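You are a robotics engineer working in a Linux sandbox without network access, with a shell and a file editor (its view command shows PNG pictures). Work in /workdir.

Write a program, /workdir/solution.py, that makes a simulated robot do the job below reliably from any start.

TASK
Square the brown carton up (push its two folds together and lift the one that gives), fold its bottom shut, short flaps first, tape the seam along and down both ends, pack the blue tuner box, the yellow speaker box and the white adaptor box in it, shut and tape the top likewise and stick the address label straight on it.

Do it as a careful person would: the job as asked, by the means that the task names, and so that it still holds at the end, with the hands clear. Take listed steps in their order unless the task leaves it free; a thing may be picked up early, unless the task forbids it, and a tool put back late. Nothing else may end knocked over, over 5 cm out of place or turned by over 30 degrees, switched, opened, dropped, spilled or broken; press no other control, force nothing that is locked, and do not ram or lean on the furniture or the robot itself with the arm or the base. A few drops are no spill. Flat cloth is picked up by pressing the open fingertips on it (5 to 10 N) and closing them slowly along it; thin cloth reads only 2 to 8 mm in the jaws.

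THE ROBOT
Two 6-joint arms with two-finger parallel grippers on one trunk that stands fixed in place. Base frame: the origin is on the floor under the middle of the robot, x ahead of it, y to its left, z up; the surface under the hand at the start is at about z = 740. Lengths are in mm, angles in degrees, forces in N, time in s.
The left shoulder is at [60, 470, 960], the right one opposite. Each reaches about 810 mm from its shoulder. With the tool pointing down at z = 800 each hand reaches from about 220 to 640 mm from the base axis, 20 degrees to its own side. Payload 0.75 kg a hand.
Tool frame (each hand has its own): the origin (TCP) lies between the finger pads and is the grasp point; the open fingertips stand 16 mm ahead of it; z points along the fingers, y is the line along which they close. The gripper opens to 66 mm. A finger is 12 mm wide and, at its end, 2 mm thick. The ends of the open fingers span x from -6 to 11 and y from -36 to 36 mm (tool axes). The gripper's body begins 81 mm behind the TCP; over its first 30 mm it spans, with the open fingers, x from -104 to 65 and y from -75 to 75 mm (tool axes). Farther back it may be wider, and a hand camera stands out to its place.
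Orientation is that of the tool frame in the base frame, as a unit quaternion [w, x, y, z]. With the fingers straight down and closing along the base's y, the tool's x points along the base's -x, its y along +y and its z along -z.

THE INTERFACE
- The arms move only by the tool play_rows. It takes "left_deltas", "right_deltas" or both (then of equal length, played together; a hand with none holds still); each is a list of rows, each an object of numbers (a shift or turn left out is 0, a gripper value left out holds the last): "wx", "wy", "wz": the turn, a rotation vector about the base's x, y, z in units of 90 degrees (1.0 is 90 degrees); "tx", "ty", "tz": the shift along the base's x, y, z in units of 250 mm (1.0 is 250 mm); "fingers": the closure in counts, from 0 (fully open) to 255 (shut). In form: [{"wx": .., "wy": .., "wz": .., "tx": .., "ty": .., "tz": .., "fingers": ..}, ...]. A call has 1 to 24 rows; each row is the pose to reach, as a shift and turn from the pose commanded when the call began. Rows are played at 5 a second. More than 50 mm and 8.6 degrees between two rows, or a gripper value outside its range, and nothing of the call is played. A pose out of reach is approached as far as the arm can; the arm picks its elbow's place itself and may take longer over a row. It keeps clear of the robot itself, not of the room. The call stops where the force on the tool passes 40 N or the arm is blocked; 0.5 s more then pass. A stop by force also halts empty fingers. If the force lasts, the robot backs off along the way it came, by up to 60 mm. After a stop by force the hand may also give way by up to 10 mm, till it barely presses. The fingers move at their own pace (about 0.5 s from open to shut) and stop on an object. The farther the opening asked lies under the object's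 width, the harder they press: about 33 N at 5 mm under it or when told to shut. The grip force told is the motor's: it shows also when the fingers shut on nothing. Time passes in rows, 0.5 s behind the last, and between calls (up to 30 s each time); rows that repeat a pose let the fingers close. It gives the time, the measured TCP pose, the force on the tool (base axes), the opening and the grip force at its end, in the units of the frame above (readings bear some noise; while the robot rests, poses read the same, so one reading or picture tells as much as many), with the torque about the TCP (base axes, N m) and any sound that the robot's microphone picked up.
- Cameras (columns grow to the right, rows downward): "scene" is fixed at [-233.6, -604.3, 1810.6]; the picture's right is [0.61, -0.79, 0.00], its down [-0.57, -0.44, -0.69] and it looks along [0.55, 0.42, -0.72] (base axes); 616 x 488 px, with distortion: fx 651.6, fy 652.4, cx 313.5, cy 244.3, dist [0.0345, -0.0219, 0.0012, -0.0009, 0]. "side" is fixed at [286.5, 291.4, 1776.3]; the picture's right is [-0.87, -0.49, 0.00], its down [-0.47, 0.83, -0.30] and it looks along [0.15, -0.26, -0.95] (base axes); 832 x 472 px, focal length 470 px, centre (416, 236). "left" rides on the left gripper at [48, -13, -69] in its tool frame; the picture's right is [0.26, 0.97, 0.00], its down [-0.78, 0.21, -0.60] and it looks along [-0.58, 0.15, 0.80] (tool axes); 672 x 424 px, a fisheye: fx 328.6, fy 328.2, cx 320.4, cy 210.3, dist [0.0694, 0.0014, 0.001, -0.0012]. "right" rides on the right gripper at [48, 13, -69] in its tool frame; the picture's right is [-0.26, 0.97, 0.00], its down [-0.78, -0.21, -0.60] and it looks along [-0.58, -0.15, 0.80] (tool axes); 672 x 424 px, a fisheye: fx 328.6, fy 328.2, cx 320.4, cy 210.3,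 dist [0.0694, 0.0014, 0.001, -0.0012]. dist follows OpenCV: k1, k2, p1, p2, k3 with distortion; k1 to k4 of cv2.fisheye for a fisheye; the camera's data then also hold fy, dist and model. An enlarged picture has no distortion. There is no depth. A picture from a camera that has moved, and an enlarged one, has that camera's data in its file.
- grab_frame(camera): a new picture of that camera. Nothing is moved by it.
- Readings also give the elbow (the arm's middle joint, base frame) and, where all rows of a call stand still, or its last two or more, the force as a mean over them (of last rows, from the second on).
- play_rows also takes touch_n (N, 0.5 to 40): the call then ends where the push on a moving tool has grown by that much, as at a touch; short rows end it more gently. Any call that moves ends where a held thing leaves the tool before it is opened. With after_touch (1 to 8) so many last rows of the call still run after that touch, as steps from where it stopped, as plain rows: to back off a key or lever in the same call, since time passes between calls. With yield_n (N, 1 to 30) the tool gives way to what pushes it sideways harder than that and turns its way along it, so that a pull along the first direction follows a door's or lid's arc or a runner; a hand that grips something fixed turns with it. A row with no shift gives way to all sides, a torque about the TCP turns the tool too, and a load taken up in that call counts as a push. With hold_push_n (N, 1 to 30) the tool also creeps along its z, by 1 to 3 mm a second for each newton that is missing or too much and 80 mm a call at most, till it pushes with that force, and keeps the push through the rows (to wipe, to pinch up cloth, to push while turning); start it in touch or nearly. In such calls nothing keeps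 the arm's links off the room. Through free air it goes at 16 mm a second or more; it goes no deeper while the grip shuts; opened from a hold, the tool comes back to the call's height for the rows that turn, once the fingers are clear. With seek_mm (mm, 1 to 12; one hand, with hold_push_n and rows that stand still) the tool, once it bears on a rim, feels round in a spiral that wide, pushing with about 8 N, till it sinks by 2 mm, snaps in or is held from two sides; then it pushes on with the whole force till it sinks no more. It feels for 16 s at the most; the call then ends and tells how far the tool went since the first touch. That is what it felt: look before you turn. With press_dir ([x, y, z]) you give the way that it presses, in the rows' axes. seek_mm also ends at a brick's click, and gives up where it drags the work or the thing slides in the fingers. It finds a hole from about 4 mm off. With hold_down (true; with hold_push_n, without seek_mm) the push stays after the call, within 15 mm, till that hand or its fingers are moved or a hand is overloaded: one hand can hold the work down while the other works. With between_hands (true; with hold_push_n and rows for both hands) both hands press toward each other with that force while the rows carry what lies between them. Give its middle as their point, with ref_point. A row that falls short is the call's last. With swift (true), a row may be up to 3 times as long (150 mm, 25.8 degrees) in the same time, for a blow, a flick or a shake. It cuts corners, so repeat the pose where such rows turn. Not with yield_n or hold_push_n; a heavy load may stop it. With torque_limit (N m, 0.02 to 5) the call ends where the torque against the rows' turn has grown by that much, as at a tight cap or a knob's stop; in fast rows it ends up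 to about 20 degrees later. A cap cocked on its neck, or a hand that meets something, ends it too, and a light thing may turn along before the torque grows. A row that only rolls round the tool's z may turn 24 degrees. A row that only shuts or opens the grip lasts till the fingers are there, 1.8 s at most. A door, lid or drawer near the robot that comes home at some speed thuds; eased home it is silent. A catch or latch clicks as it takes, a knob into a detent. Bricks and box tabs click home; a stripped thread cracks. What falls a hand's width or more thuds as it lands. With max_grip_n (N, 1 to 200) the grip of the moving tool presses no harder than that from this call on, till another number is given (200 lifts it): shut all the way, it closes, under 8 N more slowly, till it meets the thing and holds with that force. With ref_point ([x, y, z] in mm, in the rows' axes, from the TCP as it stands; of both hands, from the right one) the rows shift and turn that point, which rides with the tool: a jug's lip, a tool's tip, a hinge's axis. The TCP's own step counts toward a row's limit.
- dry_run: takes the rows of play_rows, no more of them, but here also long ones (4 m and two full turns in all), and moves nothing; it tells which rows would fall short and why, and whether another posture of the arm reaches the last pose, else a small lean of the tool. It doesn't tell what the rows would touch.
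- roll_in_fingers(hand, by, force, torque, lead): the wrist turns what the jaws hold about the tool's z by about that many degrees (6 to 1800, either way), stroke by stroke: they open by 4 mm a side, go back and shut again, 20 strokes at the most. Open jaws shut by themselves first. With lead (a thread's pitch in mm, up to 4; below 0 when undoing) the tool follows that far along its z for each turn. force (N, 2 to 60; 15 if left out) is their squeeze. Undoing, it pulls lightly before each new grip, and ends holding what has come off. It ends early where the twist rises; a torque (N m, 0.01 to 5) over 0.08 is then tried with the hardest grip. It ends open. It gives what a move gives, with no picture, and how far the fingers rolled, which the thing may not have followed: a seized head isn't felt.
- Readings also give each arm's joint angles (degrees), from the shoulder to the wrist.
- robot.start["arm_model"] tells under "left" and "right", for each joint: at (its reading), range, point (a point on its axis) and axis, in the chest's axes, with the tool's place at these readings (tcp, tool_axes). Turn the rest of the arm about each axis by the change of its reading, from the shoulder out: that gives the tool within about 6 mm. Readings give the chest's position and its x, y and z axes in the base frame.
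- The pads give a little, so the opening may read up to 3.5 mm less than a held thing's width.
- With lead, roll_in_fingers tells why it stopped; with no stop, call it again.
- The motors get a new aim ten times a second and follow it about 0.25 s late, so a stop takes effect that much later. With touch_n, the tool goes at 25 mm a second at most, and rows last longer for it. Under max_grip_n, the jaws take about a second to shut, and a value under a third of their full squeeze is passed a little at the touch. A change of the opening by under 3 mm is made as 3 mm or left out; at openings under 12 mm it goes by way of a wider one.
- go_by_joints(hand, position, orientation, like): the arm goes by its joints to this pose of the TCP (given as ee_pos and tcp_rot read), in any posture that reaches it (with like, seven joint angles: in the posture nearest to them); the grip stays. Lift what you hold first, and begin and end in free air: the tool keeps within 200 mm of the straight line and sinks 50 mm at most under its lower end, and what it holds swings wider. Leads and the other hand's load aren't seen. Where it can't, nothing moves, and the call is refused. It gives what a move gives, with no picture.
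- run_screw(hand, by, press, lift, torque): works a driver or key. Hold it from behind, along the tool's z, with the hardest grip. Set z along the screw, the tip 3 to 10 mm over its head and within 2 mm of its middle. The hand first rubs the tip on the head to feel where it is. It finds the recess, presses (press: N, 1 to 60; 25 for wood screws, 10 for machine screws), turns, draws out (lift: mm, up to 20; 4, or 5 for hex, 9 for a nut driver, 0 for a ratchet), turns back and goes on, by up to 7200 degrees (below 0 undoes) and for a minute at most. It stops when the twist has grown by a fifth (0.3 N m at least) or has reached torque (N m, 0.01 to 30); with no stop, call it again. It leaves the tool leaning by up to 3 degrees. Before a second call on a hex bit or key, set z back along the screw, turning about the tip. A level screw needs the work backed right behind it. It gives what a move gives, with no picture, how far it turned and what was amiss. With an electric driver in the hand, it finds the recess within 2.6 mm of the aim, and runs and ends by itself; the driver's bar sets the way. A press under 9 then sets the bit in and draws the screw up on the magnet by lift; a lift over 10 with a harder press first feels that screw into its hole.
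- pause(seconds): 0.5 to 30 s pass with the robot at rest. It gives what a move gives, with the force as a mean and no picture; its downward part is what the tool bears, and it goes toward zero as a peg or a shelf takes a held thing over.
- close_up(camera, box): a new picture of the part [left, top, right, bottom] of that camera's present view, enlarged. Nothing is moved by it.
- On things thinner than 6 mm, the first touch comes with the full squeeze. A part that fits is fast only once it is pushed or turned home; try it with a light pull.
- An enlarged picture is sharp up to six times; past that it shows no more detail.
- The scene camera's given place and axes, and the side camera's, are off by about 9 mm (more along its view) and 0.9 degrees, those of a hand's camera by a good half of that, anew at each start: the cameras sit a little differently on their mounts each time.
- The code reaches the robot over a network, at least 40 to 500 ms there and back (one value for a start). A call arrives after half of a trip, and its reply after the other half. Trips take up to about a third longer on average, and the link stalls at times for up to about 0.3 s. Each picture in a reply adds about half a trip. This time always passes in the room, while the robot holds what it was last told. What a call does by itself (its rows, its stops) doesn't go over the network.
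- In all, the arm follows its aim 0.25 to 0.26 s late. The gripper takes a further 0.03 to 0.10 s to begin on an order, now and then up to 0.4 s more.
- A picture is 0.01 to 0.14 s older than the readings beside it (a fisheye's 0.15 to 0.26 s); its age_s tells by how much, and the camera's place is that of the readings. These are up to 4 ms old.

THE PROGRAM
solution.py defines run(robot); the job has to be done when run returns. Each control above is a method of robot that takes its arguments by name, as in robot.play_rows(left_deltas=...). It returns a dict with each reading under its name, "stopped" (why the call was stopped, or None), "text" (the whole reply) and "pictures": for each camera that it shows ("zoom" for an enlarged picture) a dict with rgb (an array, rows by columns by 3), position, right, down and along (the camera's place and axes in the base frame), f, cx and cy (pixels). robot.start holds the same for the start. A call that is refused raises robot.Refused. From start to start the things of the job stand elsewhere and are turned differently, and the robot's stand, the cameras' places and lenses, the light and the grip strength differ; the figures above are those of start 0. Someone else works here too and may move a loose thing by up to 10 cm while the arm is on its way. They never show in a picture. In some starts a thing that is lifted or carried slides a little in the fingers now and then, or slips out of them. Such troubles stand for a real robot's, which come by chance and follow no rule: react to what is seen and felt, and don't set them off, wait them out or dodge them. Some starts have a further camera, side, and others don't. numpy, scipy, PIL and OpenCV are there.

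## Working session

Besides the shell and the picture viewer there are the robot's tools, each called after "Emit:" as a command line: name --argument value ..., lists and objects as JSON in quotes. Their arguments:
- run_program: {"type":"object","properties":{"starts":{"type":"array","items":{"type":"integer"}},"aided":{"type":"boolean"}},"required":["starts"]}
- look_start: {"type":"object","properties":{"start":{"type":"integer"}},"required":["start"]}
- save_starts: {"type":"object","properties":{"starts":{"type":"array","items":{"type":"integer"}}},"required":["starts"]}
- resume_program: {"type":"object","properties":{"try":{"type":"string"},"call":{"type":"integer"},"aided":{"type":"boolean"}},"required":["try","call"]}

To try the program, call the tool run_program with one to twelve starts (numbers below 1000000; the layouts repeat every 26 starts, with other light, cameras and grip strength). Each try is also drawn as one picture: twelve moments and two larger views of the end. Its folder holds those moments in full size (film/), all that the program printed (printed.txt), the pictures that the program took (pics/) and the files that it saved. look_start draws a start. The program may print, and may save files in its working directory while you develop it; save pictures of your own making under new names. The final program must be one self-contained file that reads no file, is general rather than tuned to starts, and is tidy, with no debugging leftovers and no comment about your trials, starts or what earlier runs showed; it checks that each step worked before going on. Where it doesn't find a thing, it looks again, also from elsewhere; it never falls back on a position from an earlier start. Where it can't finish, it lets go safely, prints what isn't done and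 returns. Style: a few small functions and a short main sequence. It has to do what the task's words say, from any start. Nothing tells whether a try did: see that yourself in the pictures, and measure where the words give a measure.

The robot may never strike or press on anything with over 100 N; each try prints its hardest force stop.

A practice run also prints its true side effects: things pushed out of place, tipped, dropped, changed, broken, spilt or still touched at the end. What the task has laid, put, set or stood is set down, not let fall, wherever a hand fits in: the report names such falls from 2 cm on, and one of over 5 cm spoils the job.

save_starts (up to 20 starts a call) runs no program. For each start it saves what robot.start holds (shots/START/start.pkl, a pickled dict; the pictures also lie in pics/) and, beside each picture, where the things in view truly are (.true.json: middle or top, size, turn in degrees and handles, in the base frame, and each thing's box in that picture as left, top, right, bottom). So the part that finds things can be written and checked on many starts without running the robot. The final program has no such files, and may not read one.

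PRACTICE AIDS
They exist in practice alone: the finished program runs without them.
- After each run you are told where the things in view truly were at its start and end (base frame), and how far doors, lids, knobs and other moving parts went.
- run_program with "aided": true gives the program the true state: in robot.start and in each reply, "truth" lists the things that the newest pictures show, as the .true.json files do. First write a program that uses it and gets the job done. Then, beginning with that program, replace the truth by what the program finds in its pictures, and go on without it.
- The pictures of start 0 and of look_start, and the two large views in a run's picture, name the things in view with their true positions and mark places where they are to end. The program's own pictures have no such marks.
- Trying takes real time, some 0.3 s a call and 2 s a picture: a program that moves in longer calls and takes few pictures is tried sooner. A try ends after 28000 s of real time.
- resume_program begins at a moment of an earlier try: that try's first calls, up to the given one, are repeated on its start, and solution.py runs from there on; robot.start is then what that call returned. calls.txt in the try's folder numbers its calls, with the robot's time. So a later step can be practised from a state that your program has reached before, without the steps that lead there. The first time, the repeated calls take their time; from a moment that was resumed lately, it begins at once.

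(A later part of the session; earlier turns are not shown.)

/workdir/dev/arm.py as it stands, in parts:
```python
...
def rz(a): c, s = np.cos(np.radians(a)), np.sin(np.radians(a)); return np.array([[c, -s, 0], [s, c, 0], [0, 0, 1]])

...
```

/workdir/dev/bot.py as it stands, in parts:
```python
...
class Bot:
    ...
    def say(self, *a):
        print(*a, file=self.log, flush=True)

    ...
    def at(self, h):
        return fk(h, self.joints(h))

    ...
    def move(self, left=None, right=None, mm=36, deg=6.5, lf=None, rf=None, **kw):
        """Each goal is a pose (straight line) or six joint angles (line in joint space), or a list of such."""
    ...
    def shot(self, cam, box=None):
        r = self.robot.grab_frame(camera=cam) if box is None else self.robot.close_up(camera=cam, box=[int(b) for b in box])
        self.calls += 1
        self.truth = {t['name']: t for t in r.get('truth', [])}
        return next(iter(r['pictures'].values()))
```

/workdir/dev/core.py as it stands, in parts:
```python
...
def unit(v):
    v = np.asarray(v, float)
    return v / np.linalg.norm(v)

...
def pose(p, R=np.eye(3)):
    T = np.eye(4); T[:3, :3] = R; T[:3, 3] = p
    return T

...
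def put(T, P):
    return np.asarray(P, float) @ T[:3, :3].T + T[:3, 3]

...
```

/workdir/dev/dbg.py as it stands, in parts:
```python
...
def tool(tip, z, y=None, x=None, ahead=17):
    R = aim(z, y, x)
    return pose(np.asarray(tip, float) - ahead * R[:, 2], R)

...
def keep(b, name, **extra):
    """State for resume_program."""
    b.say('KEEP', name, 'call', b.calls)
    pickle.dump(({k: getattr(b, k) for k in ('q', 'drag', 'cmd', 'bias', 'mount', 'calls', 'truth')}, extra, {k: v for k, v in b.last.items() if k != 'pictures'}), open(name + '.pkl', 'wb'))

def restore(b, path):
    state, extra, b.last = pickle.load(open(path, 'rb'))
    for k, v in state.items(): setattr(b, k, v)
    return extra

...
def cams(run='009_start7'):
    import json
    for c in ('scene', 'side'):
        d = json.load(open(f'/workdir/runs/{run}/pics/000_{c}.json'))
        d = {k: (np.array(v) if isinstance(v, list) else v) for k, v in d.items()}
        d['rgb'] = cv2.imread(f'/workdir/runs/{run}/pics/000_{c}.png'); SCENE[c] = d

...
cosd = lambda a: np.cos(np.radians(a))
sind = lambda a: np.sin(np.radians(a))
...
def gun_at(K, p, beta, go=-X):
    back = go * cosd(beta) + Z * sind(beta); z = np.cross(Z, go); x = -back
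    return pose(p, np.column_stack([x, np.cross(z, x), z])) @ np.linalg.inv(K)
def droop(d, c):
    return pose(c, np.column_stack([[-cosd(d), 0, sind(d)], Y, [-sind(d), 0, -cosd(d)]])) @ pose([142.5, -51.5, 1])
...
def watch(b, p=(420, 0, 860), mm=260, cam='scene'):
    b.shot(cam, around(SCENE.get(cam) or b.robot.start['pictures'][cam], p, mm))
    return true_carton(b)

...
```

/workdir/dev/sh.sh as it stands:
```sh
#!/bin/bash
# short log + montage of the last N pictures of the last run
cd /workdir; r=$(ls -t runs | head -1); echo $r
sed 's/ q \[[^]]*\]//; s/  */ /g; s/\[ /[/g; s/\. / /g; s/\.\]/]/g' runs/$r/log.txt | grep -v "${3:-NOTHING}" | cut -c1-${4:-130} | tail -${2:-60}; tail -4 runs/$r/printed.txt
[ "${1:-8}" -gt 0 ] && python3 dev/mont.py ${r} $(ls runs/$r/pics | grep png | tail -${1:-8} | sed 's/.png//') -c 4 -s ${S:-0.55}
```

```bash
cd /workdir/dev; S=0.55 ./sh.sh 11 80 NOTHING 170
```

```text
028_start7
 #177 t=333 l [339 60 944] err [1.6 -5.4 24.9] [-2.3 -2 -0.7] F [0 -1 17] gap 65.7 
 TRUE mid [412 -2 876] x [-0 0 -100] y [-73 68 0] wall 88.0 b:89 95 90 100 t:1 -1 1 - res 0.5
 #179 t=339 r [375 -420 996] err [-0.8 -1.8 -0.3] [0.1 -0.2 -0.5] F [7 -0 0] gap 50.4 
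 #180 t=344 r [368 -487 978] err [-1.2 -1.5 0.9] [0.1 -0.3 -0.4] F [7 1 2] gap 50.4 
 #181 t=345 r [370 -488 856] err [0.6 -2.7 -0.6] [-0.1 0.6 0.2] F [2 0 4] gap 50.4 
 #182 t=347 r [369 -486 772] err [-0.4 -0.2 -0.7] [-0.2 -0.3 -0.1] F [3 -1 4] gap 50.4 
 #183 t=348 r [368 -485 771] err [-1.4 1 -1.8] [0.1 0 0.5] F [-3 1 2] gap 50.4 
 #184 t=350 r [366 -484 771] err [-3.4 1.3 -1.8] [0.2 0.6 0.6] F [-4 2 1] gap 23.0 
 #185 t=352 r [369 -484 803] err [-1 1.3 -4.4] [-0 1 0.1] F [0 1 -10] gap 22.0 
 #186 t=354 r [369 -486 872] err [-1 -0.2 -4.6] [0 0.9 -0.6] F [1 -2 -11] gap 21.8 
 #187 t=358 r [371 -485 1073] err [1.3 0.4 -3.6] [-0.1 0.9 -0.4] F [-1 0 -10] gap 21.8 
 #188 t=363 r [328 -437 1063] err [2.6 1.9 -1 ] [0.3 0.2 -0.6] F [9 1 1] gap 21.8 
 #189 t=366 r [311 -425 1056] err [1.6 1.2 -0.9] [-0 0.4 -0.4] F [9 -0 1] gap 21.8 
 #190 t=372 r [441 -401 1316] err [-2.5 1.1 0 ] [0.6 -0.2 0 ] F [-0 1 -2] gap 21.8 
 #191 t=374 r [369 -413 1412] err [-2.4 2.1 -1 ] [0.1 -0 0.3] F [-1 -2 -5] gap 21.8 
 #192 t=377 r [441 -401 1319] err [-2.9 1.4 0.8] [0.3 -0.5 0.2] F [1 -0 -4] gap 21.7 
 GUN [455.0, -417.0, 1267.0] yaw 12.0 tilt 103 in tool [52.4 -18.5 -7.5] [-40.9 -2.2 5.6] droop -8.0 twist -0.5
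K [193.4 33 -28.3] [188.7 34.5 -33.4]
KEEP gun call 193
 #194 t=381 r [523 -105 1202] err [-0.6 0.8 -4.9] [0.3 0.7 0.1] F [-10 -7 -6] gap 21.7 
 GUN [545.0, -127.0, 1158.0] yaw -40.0 tilt 91 in tool [49.1 -19.4 -8.6] [-43.3 -2.1 2.6] droop -6.9 twist 0.2
 #196 t=384 r [514 -93 1072] err [-0.4 0.7 4.2] [0.1 -0.4 0.2] F [2 1 1] gap 21.7 
 #197 t=386 r [514 -93 1068] err [-0.8 0.7 -0.5] [0.1 -0.1 0.2] F [1 2 1] gap 21.7 
 GUN [535.0, -116.0, 1025.0] yaw -42.0 tilt 90 in tool [48.6 -19.2 -9 ] [-44.2 -2.6 2.1] droop -6.8 twist -0.2
KEEP ready call 198
 #199 t=388 r [498 -76 1059] err [7.9 -5.3 -8.8] [-1.4 -0.1 -1.4] F [12 4 -9] gap 21.7 
 TRUE mid [412 -2 876] x [-0 0 -100] y [-73 68 0] wall 88.0 b:89 95 90 100 t:1 -1 - - res 0.8
 GUN [520.0, -103.0, 1017.0] yaw -48.0 tilt 89 in tool [49.4 -21.2 -9.5] [-43.5 -3.2 1.7] droop -6.9 twist 0.6
 ROLLER [63.2 -141.6 -3 ]
 #201 t=391 r [497 -74 1094] err [6 -2.7 -13.9] [-1.5 0.2 -0.6] F [3 -2 -12] gap 21.7 
 TRUE mid [412 -2 876] x [-0 0 -100] y [-73 68 0] wall 88.1 b:90 95 90 100 t:1 -1 1 - res 0.7
 GUN [518.0, -100.0, 1051.0] yaw -46.0 tilt 89 in tool [50.2 -20.6 -9.6] [-42.7 -2.5 1.7] droop -6.9 twist 0.7
 ROLLER [29.2 -137.7 -3.3]
 #203 t=395 r [479 -58 1114] err [11 -7.4 -8.7] [-2.6 -1.3 -1.7] F [14 5 -7] gap 22.4 ['heard: rip']
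 TRUE mid [411 -1 878] x [1 -1 -100] y [-73 68 -1] wall 88.1 b:90 95 90 100 t:1 -1 1 - res 0.6
 GUN [504.0, -87.0, 1075.0] yaw -45.0 tilt 90 in tool [48.7 -23.7 -8.8] [-42.4 0.5 1.3] droop -6.3 twist 4.5
 ROLLER [5.6 -126.1 -1.2]
 #205 t=398 r [421 -4 1119] err [2 0.8 -2.9] [-1.5 -1.4 -0.5] F [-2 -5 -0] gap 25.5 ['heard: rip']
 TRUE mid [407 2 877] x [-0 -0 -100] y [-73 69 -0] wall 88.2 b:90 95 91 100 t:1 -1 1 - res 0.8
 GUN [453.0, -40.0, 1085.0] yaw -43.0 tilt 90 in tool [47.5 -33.3 -10.1] [-38.8 6.6 0.2] droop -6.8 twist 14.3
 ROLLER [-4.4 -60.2 -0.1]
KEEP mid call 209
/workdir/runs/028_start7 11 (1828, 804)
```

View /tmp/m.png

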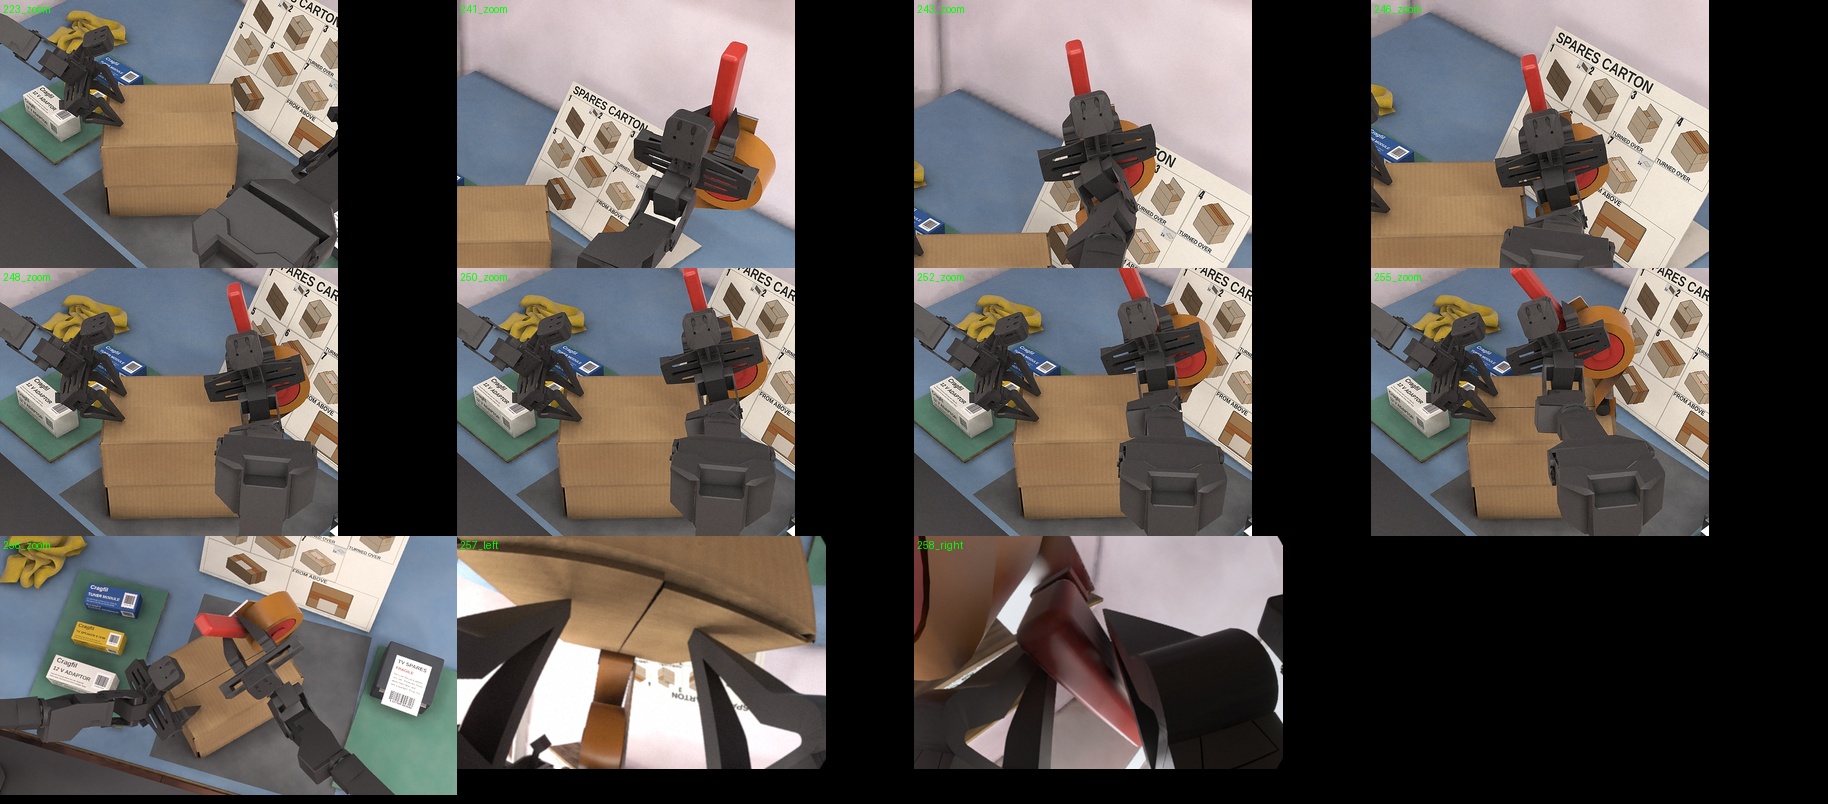

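```bash
cd /workdir; python3 dev/mont.py 028_start7 255_zoom 256_zoom 257_left 258_right -c 2 -s 1.1
```

```text
/workdir/runs/028_start7 4 (1830, 1072)
```

View /tmp/m.png

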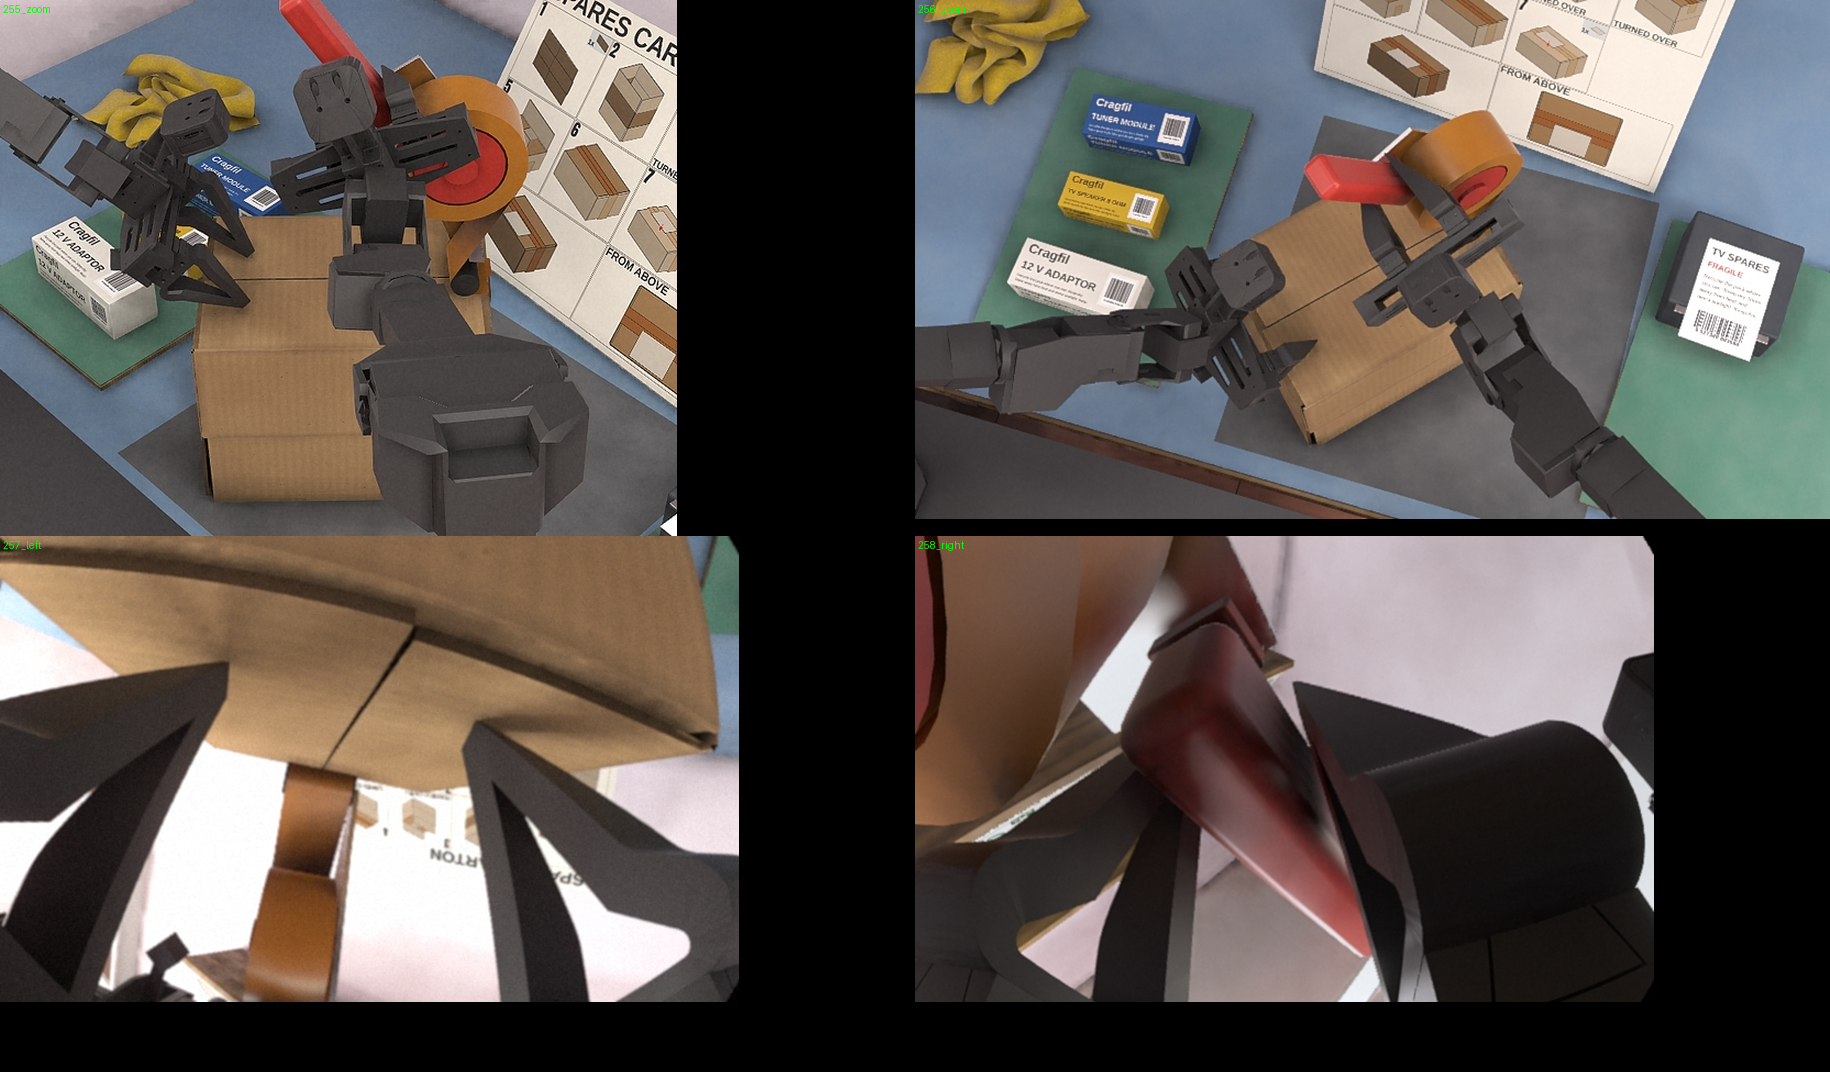

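```bash
cd /workdir/dev; cat >> dbg.py <<'EOF'
def gun_true(b, h='right', twist=True):
    """Roller frame in the tool from the truth (flipped grip)."""
    g = b.truth['red tape gun']; I = np.linalg.inv(b.at(h))
    c, k = put(I, g['centre']), put(I, g['handles'][0]); d = unit(c - k)
    Rm = lambda x: rz(180 + x[1]) @ droop(x[0], [0, 0, 0])[:3, :3]
    x = least_squares(lambda x: Rm(x) @ unit([93.5, 17, 0]) - d, [0, 0]).x
    b.dt = x
    return pose(c, Rm(x)) @ pose([142.5, -51.5, 1])
def roller(b, C, top=52.7):
    if 'red tape gun' not in b.truth: return
    T = b.at('right') @ gun_true(b); p = put(np.linalg.inv(C), T[:3, 3]); hd = -C[:3, :3].T @ T[:3, 0]; s = np.sign(C[2, 0])
    b.say('   ROLLER y %.0f up %.0f side %.0f beta %.0f droop %.1f twist %.1f' % (p[1], s * p[0] - top, p[2], np.degrees(np.arctan2(s * hd[0], hd[1])), *b.dt), [t for n, t in b.truth.items() if 'tape' in n and 'gun' not in n] or '')
EOF
cat > e18.py <<'EOF'
def run(robot):
    b = Bot(robot); e = restore(b, '/workdir/runs/028_start7/mid.pkl'); C, K = e['C'], e['K']; cams()
    go = C[:3, 1]; top = put(C, [-52.7, 0, 0])
    hold = lambda z, y=85: tool(put(C, [-52.7 - z, y, 0]), -Z * cosd(43) - go * sind(43), x=go)
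    G = lambda y, z, be: gun_at(K, top + go * y + Z * z, be, go)
    def look():
        c, s = watch(b, top, 230); roller(b, c if c is not None and FAKE_OK else C)
    look()
    b.move(right=G(-20, 0, 74), mm=8); look()
    b.move(right=G(-20, 0, 88), mm=8, deg=3); look()
    b.move(right=G(-20, -5, 100), mm=8, deg=3); look()
    b.move(right=G(20, -5, 100), mm=8); look(); b.shot('left')
    keep(b, 'half', C=C, K=K)
    b.move(left=hold(10), mm=8); look()
    b.move(left=hold(50, 250), mm=20); look(); b.shot('left')
    b.move(right=G(70, -5, 100), mm=8); look(); b.shot('left')
    keep(b, 'alone', C=C, K=K)
FAKE_OK = 'fake' not in os.getcwd()
EOF
./mk.sh core.py arm.py see.py bot.py steps.py dbg.py e18.py; python3 fake.py | grep '#\|Err\|ik\|K '
```

```text
  #211 n=2 r q [ 56.  13. 105.  12. -35. -27.] low 304 tip 304 feeder 324 | 38
  #213 n=6 r q [ 50.  12. 106.   4. -35.  -6.] low 305 tip 305 feeder 299 | 70
  #215 n=6 r q [ 45.  14. 107.  -2. -38.  12.] low 290 tip 290 feeder 266 | 98
  #217 n=6 r q [ 51.  14. 107.   7. -38.   4.] low 290 tip 290 feeder 270 | 67
  #220 n=5 l q [ 60.   8. 112. -34.  21.  45.] low 190 tip 168 white 172 | 60
  #222 n=9 l q [ 74. -24. 138. -39.  34.  58.] low 220 tip 198 white 188 | 216
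  #225 n=7 r q [ 58.  15. 105.  19. -39.  -6.] low 290 tip 290 feeder 288 | 168
```

Emit:
resume_program --try "028_start7" --call 209 --aided true

```text
start 7: the program ran to its end; ended at 422 s after 18 calls; force stops 0; side effects: spares gun is still touched; picture: runs/029_start7/film.png
truly, at the start (base frame, mm): brown carton middle [391.0, 70.0, 742.0], turned -90.0 degrees; blue tuner box middle [547.0, 318.0, 768.0], turned -86.0 degrees; brown carton inside top [346.0, 70.0, 829.0], turned -90.0 degrees; yellow speaker box middle [452.0, 317.0, 766.0], turned -89.0 degrees; white adaptor box middle [352.0, 316.0, 772.0], turned -92.0 degrees; address label middle [513.0, -354.0, 823.0], turned -95.0 degrees; brown carton back wall middle [391.0, -100.0, 752.0], turned to 178.0 degrees (shut 90.0, open 0.0); brown carton back bottom flap middle [298.0, -100.0, 752.0], turned to 0.1 degrees (shut 90.0, open 0.0); brown carton right wall middle [392.0, -135.0, 745.0], turned to 2.0 degrees (shut 90.0, open 0.0); brown carton right bottom flap middle [302.0, -136.0, 745.0], turned to -0.1 degrees (shut 90.0, open 0.0); brown carton back top flap middle [485.0, -99.0, 752.0], turned to 0.1 degrees (shut 90.0, open 0.0); order board middle [442.0, 317.0, 744.0], turned -89.0 degrees; brown carton right top flap middle [482.0, -135.0, 745.0], turned to -0.1 degrees (shut 90.0, open 0.0); brown carton front bottom flap middle [297.0, 69.0, 742.0], turned to -0.0 degrees (shut 90.0, open 0.0); brown carton left wall middle [390.0, 105.0, 749.0], turned to 2.0 degrees (shut 90.0, open 0.0); brown carton left bottom flap middle [300.0, 105.0, 749.0], turned to 0.1 degrees (shut 90.0, open 0.0)
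truly, at the end (base frame, mm): brown carton middle [346.0, -59.0, 876.0], turned -43.0 degrees; blue tuner box middle [547.0, 318.0, 768.0], turned -86.0 degrees; brown carton inside top [405.0, 4.0, 921.0], turned -43.0 degrees; yellow speaker box middle [452.0, 317.0, 766.0], turned -89.0 degrees; white adaptor box middle [352.0, 316.0, 772.0], turned -92.0 degrees; address label middle [513.0, -354.0, 823.0], turned -95.0 degrees; red tape gun middle [413.0, -9.0, 1067.0], turned 142.0 degrees; brown carton left wall middle [319.0, 86.0, 876.0], turned to 88.3 degrees (shut 90.0, open 0.0); brown carton back bottom flap middle [439.0, 32.0, 927.0], turned to 90.6 degrees (shut 90.0, open 0.0); brown carton front bottom flap middle [375.0, -28.0, 927.0], turned to 90.4 degrees (shut 90.0, open 0.0); brown carton left bottom flap middle [349.0, 55.0, 919.0], turned to 95.4 degrees (shut 90.0, open 0.0); brown carton right bottom flap middle [465.0, -52.0, 916.0], turned to 100.0 degrees (shut 90.0, open 0.0); brown carton left top flap middle [318.0, 86.0, 787.0], turned to -0.9 degrees (shut 90.0, open 0.0); brown carton back wall middle [468.0, 64.0, 876.0], turned to 91.7 degrees (shut 90.0, open 0.0); brown carton right wall middle [496.0, -82.0, 876.0], turned to 88.3 degrees (shut 90.0, open 0.0); brown carton front top flap middle [346.0, -59.0, 783.0], turned to 1.0 degrees (shut 90.0, open 0.0)
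truly, parts that move: brown carton back wall turns from 90 (shut) to 0 (open) degrees: 178 at the start, 91.7 to 178 on the way, 91.7 at the end; brown carton back bottom flap turns from 90 (shut) to 0 (open) degrees: 0.1 at the start, 0.1 to 90.6 on the way, 90.6 at the end; brown carton right wall turns from 90 (shut) to 0 (open) degrees: 2 at the start, 2 to 88.3 on the way, 88.3 at the end; brown carton right bottom flap turns from 90 (shut) to 0 (open) degrees: -0.1 at the start, -0.1 to 100 on the way, 100 at the end; brown carton back top flap turns from 90 (shut) to 0 (open) degrees: 0.1 at the start, 0.1 to 0.1 on the way, 0.1 at the end; brown carton right top flap turns from 90 (shut) to 0 (open) degrees: -0.1 at the start, -1.3 to -0.1 on the way, -1.3 at the end; brown carton front bottom flap turns from 90 (shut) to 0 (open) degrees: -0 at the start, -0 to 90.4 on the way, 90.4 at the end; brown carton left wall turns from 90 (shut) to 0 (open) degrees: 2 at the start, 2 to 88.3 on the way, 88.3 at the end
```

```bash
cd /workdir/dev; S=0.7 ./sh.sh 11 80 'TRUE' 150; grep TRUE ../runs/029_start7/log.txt | tail -3
```

```text
029_start7
 ROLLER y -100 up 10 side 3 beta 56 droop -6.2 twist -13.8 
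 #211 t=402 r [412 3 1122] err [2.6 -0.6 -1 ] [-1.1 -1.6 -0.6] F [-0 -4 -0] gap 25.1 ['heard: rip']
 ROLLER y -82 up 10 side 4 beta 58 droop -6.0 twist -13.7 
 #213 t=406 r [445 -32 1133] err [0.9 -3.4 10.9] [0.9 -0.8 -0.5] F [6 7 0] gap 21.8 ['heard: rip']
 ROLLER y -25 up 10 side -6 beta 90 droop -9.0 twist 1.5 
 #215 t=408 r [474 -59 1121] err [0.5 -3.5 13.2] [2 -0 -0.7] F [1 1 7] gap 21.8 
 ROLLER y -20 up 10 side -6 beta 103 droop -9.3 twist 1.6 
 #217 t=411 r [447 -33 1120] err [2.8 -4.7 11.6] [2.4 0.6 -0.5] F [0 -4 5] gap 21.8 ['heard: rip']
 ROLLER y 19 up 10 side -7 beta 103 droop -9.5 twist 1.3 
KEEP half call 219
 #220 t=414 l [335 66 950] err [-3.1 0.7 -1.8] [0.1 0.2 -0.7] F [-1 0 -7] gap 65.7 
 ROLLER y 19 up 10 side -7 beta 103 droop -9.6 twist 1.4 
 #222 t=417 l [217 178 994] err [0.1 0.6 2.6] [-0.2 -0.1 -0.5] F [3 -9 0] gap 65.7 
 ROLLER y 18 up 10 side -8 beta 103 droop -10.0 twist 1.1 
 #225 t=421 r [409 2 1120] err [1.7 -4.5 11.8] [2.1 0.3 -0.7] F [-4 -9 4] gap 21.8 ['heard: rip, rip']
 ROLLER y 68 up 11 side -8 beta 103 droop -9.1 twist 1.3 
KEEP alone call 227
/workdir/runs/029_start7 11 (1880, 1023)
   TRUE mid [407.   2. 876.] x [  -0.   -0. -100.] y [-73.  69.   0.] wall 88.2  b:90 95 91 100 t:1 -1 - - res 0.9
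   TRUE mid [407.   2. 876.] x [  -0.   -0. -100.] y [-73.  69.   0.] wall 88.3  b:90 95 91 100 t:1 -1 - - res 0.7
   TRUE mid [407.   2. 876.] x [  -0.   -0. -100.] y [-73.  69.   0.] wall 88.3  b:90 95 91 100 t:1 -1 - - res 0.6
```

View /tmp/m.png

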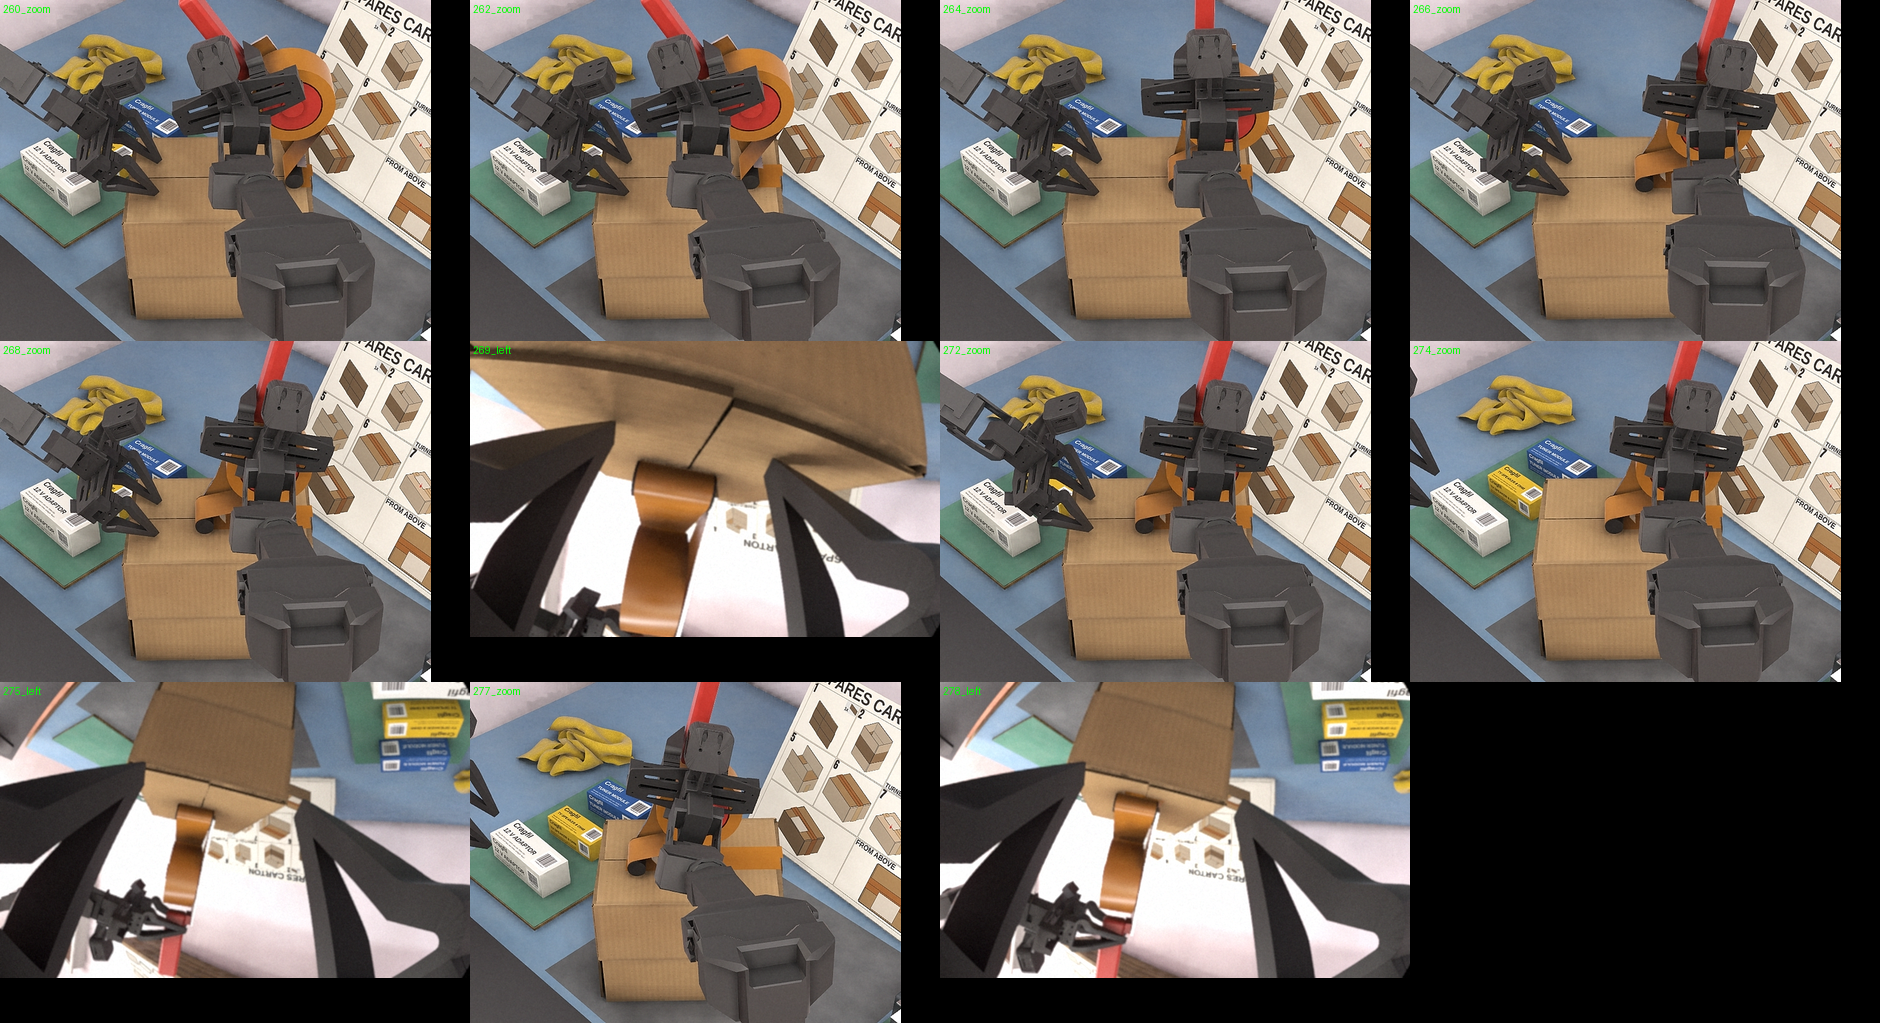

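```bash
cd /workdir/dev; cat > e19.py <<'EOF'
def run(robot):
    b = Bot(robot); e = restore(b, '/workdir/runs/029_start7/alone.pkl'); C, K = e['C'], e['K']; cams()
    C = pose([-5, 4, 0]) @ C
    go = C[:3, 1]; top = put(C, [-52.7, 0, 0])
    G = lambda y, z, be: gun_at(K, top + go * y + Z * z + 6 * C[:3, 2], be, go)
    def look():
        c, s = watch(b, top + 60 * go - 20 * Z, 170); roller(b, c if c is not None and FAKE_OK else C)
    b.move(left=tool(top + go * 300 + C[:3, 2] * 130 + Z * 20, -go * 0.8 - C[:3, 2] * 0.6 - Z * 0.7, x=Z), free=1)
    b.move(right=G(105, -3, 95), mm=8); look()
    b.move(right=G(122, 2, 85), mm=6, deg=3); look()
    b.move(right=G(136, 0, 70), mm=6, deg=3); look()
    keep(b, 'edge', C=C, K=K)
    b.move(right=G(134, -20, 56), mm=6, deg=3); look(); b.shot('left')
    b.move(right=G(132, -40, 55), mm=6, deg=3); look()
    b.move(right=G(132, -60, 55), mm=6, deg=3); look(); b.shot('left')
    keep(b, 'down', C=C, K=K)
    for be in (65, 75, 85):
        b.move(right=G(134, -60, be), mm=6, deg=2); look()
    b.shot('left')
    b.move(right=G(170, -60, 80), mm=6); look(); b.shot('left')
FAKE_OK = 'fake' not in os.getcwd()
EOF
./mk.sh core.py arm.py see.py bot.py steps.py dbg.py e19.py; python3 fake.py | grep '#\|Err\|ik\|K '
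```

```text
  #228 n=25 l q [ -3. -21. 150.  65.  64.  60.] low 181 tip 181 white 149 | 314
  #229 n=8 r q [ 65.  17. 100.  31. -39. -22.] low 291 tip 291 feeder 318 | 266
  #231 n=9 r q [ 71.  19.  95.  39. -38. -41.] low 300 tip 300 white 324 | 228
  #233 n=11 r q [ 78.  24.  87.  48. -40. -64.] low 303 tip 303 white 307 | 178
  #235 n=10 r q [ 82.  30.  84.  49. -42. -78.] low 272 tip 272 white 279 | 139
  #238 n=4 r q [ 82.  32.  85.  47. -44. -76.] low 251 tip 251 white 263 | 134
  #240 n=4 r q [ 82.  34.  86.  45. -46. -73.] low 231 tip 231 white 248 | 122
  #243 n=6 r q [ 79.  31.  90.  42. -46. -61.] low 232 tip 232 white 249 | 148
  #245 n=6 r q [ 76.  28.  94.  39. -46. -48.] low 240 tip 240 white 258 | 176
  #247 n=6 r q [ 73.  26.  98.  35. -47. -34.] low 245 tip 245 white 267 | 202
  #250 n=9 r q [ 78.  30.  91.  43. -47. -46.] low 246 tip 246 white 261 | 164
```

Emit:
resume_program --try "029_start7" --call 227 --aided true

```text
start 7: the program ran to its end; ended at 462 s after 26 calls; force stops 0; side effects: spares gun is still touched; picture: runs/030_start7/film.png
truly, at the start (base frame, mm): brown carton middle [391.0, 70.0, 742.0], turned -90.0 degrees; blue tuner box middle [547.0, 318.0, 768.0], turned -86.0 degrees; brown carton inside top [346.0, 70.0, 829.0], turned -90.0 degrees; yellow speaker box middle [452.0, 317.0, 766.0], turned -89.0 degrees; white adaptor box middle [352.0, 316.0, 772.0], turned -92.0 degrees; address label middle [513.0, -354.0, 823.0], turned -95.0 degrees; brown carton back wall middle [391.0, -100.0, 752.0], turned to 178.0 degrees (shut 90.0, open 0.0); brown carton back bottom flap middle [298.0, -100.0, 752.0], turned to 0.1 degrees (shut 90.0, open 0.0); brown carton right wall middle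 [392.0, -135.0, 745.0], turned to 2.0 degrees (shut 90.0, open 0.0); brown carton right bottom flap middle [302.0, -136.0, 745.0], turned to -0.1 degrees (shut 90.0, open 0.0); brown carton back top flap middle [485.0, -99.0, 752.0], turned to 0.1 degrees (shut 90.0, open 0.0); order board middle [442.0, 317.0, 744.0], turned -89.0 degrees; brown carton right top flap middle [482.0, -135.0, 745.0], turned to -0.1 degrees (shut 90.0, open 0.0); brown carton front bottom flap middle [297.0, 69.0, 742.0], turned to -0.0 degrees (shut 90.0, open 0.0); brown carton left wall middle [390.0, 105.0, 749.0], turned to 2.0 degrees (shut 90.0, open 0.0); brown carton left bottom flap middle [300.0, 105.0, 749.0], turned to 0.1 degrees (shut 90.0, open 0.0)
truly, at the end (base frame, mm): brown carton middle [389.0, -104.0, 876.0], turned -43.0 degrees; blue tuner box middle [547.0, 318.0, 768.0], turned -86.0 degrees; brown carton inside top [449.0, -40.0, 921.0], turned -43.0 degrees; yellow speaker box middle [452.0, 317.0, 766.0], turned -89.0 degrees; white adaptor box middle [352.0, 316.0, 772.0], turned -92.0 degrees; address label middle [513.0, -354.0, 823.0], turned -95.0 degrees; red tape gun middle [303.0, 101.0, 1016.0], turned -57.0 degrees; brown carton left bottom flap middle [392.0, 11.0, 919.0], turned to 95.2 degrees (shut 90.0, open 0.0); brown carton left wall middle [361.0, 41.0, 876.0], turned to 88.3 degrees (shut 90.0, open 0.0); brown carton front bottom flap middle [419.0, -72.0, 927.0], turned to 90.4 degrees (shut 90.0, open 0.0); brown carton back bottom flap middle [482.0, -12.0, 927.0], turned to 90.5 degrees (shut 90.0, open 0.0); order board middle [442.0, 317.0, 744.0], turned -89.0 degrees; brown carton left top flap middle [361.0, 42.0, 787.0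], turned to -0.9 degrees (shut 90.0, open 0.0); brown carton back wall middle [511.0, 20.0, 876.0], turned to 91.7 degrees (shut 90.0, open 0.0); brown carton right bottom flap middle [509.0, -95.0, 916.0], turned to 99.6 degrees (shut 90.0, open 0.0); brown carton back top flap middle [511.0, 20.0, 783.0], turned to 0.6 degrees (shut 90.0, open 0.0)
truly, parts that move: brown carton back wall turns from 90 (shut) to 0 (open) degrees: 178 at the start, 91.7 to 178 on the way, 91.7 at the end; brown carton back bottom flap turns from 90 (shut) to 0 (open) degrees: 0.1 at the start, 0.1 to 90.6 on the way, 90.5 at the end; brown carton right wall turns from 90 (shut) to 0 (open) degrees: 2 at the start, 2 to 88.3 on the way, 88.3 at the end; brown carton right bottom flap turns from 90 (shut) to 0 (open) degrees: -0.1 at the start, -0.1 to 100 on the way, 99.6 at the end; brown carton back top flap turns from 90 (shut) to 0 (open) degrees: 0.1 at the start, 0.1 to 0.6 on the way, 0.6 at the end; brown carton right top flap turns from 90 (shut) to 0 (open) degrees: -0.1 at the start, -0.1 to -0.1 on the way, -0.1 at the end; brown carton front bottom flap turns from 90 (shut) to 0 (open) degrees: -0 at the start, -0 to 90.4 on the way, 90.4 at the end; brown carton left wall turns from 90 (shut) to 0 (open) degrees: 2 at the start, 2 to 88.3 on the way, 88.3 at the end
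```

```bash
cd /workdir/dev; S=0.62 ./sh.sh 14 80 'NOTHING' 120
```

```text
030_start7
 #228 t=428 l [268 313 961] err [0.8 1.7 0.9] [0.3 -0.3 -0 ] F [1 -2 4] gap 65.7 
 #229 t=429 l [271 319 960] err [1.3 1.9 0.9] [0.4 -0.4 -0.2] F [1 -1 4] gap 65.7 
 #230 t=432 r [371 44 1126] err [2.1 -4.8 11.3] [1.9 -0.1 -0.4] F [-4 -10 2] gap 21.8 ['heard: rip']
 TRUE mid [407 2 876] x [0 0 -100] y [-73 69 0] wall 88.3 b:90 95 91 100 t:- -1 - - res 0.6
 ROLLER y 107 up 10 side -5 beta 97 droop -9.8 twist 1.2 
 #232 t=435 r [333 83 1123] err [0.9 -0.6 -2.6] [-0.1 0.4 -0.3] F [-4 -12 -4] gap 21.8 
 TRUE mid [412 -3 876] x [-0 -0 -100] y [-73 69 0] wall 88.3 b:90 95 91 100 t:- -1 - - res 0.5
 ROLLER y 130 up -1 side -5 beta 86 droop -8.8 twist 0.5 
 #234 t=439 r [286 127 1118] err [1.7 -0.5 -2.7] [-0.1 0.4 -0.2] F [-2 -14 -5] gap 21.7 
 TRUE mid [412 -3 876] x [-0 -0 -100] y [-73 69 -0] wall 88.3 b:90 95 91 100 t:- -1 1 - res 0.5
 ROLLER y 144 up -4 side -6 beta 71 droop -8.9 twist 1.2 
KEEP edge call 235
 #236 t=443 r [253 154 1085] err [0.5 -2.8 -1.2] [0.6 0.9 0 ] F [-0 -10 -2] gap 21.7 
 TRUE mid [412 -3 876] x [-0 -0 -100] y [-73 69 -0] wall 88.3 b:90 95 91 100 t:- -1 1 - res 0.5
 ROLLER y 144 up -26 side -5 beta 58 droop -8.3 twist 1.4 
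 #239 t=446 r [253 156 1066] err [1 -1.4 1.4] [0.5 0.6 -0.2] F [0 2 -1] gap 21.7 
 TRUE mid [412 -3 876] x [-0 -0 -100] y [-73 69 -0] wall 88.3 b:90 95 91 100 t:- -1 1 - res 0.5
 ROLLER y 141 up -42 side -5 beta 56 droop -8.8 twist 0.5 
 #241 t=448 r [252 157 1046] err [0.2 -1 1.4] [0.5 0.6 -0.2] F [0 3 1] gap 21.7 
 TRUE mid [412 -3 876] x [-0 -0 -100] y [-73 69 0] wall 88.3 b:90 95 91 100 t:1 -1 - - res 0.6
 ROLLER y 141 up -62 side -5 beta 56 droop -8.8 twist 0.5 
KEEP down call 243
 #244 t=451 r [274 139 1046] err [0.6 1.3 -10.8] [-0.6 0.4 -0.2] F [2 14 -8] gap 21.7 
 TRUE mid [424 -16 876] x [0 0 -100] y [-73 69 0] wall 88.3 b:90 95 91 100 t:- -1 1 - res 0.6
 ROLLER y 161 up -73 side -4 beta 66 droop -8.4 twist 1.2 
 #246 t=454 r [297 117 1054] err [-0.6 1.7 -9.2] [-0.9 0.1 -0 ] F [2 13 -8] gap 21.7 
 TRUE mid [437 -29 876] x [0 0 -100] y [-73 68 0] wall 88.3 b:90 95 90 100 t:- -1 1 - res 0.5
 ROLLER y 178 up -71 side -3 beta 75 droop -8.5 twist 1.0 
 #248 t=457 r [321 94 1060] err [-2.4 2.7 -3.9] [-0.6 -0 0.1] F [3 15 -5] gap 21.7 
 TRUE mid [450 -41 876] x [0 -0 -100] y [-73 68 -0] wall 88.3 b:90 95 90 100 t:- -1 1 - res 0.6
 ROLLER y 197 up -64 side -1 beta 85 droop -8.4 twist 0.8 
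 #251 t=461 r [286 126 1063] err [2.2 -2.1 -1 ] [-0.1 0.5 -0.3] F [-3 -14 -2] gap 21.7 ['heard: snap']
 TRUE mid [450 -42 876] x [0 0 -100] y [-73 68 0] wall 88.3 b:90 95 90 100 t:- -1 1 - res 0.6
 ROLLER y 233 up -62 side -2 beta 82 droop -8.5 twist 1.4 
/workdir/runs/030_start7 14 (1664, 1208)
```

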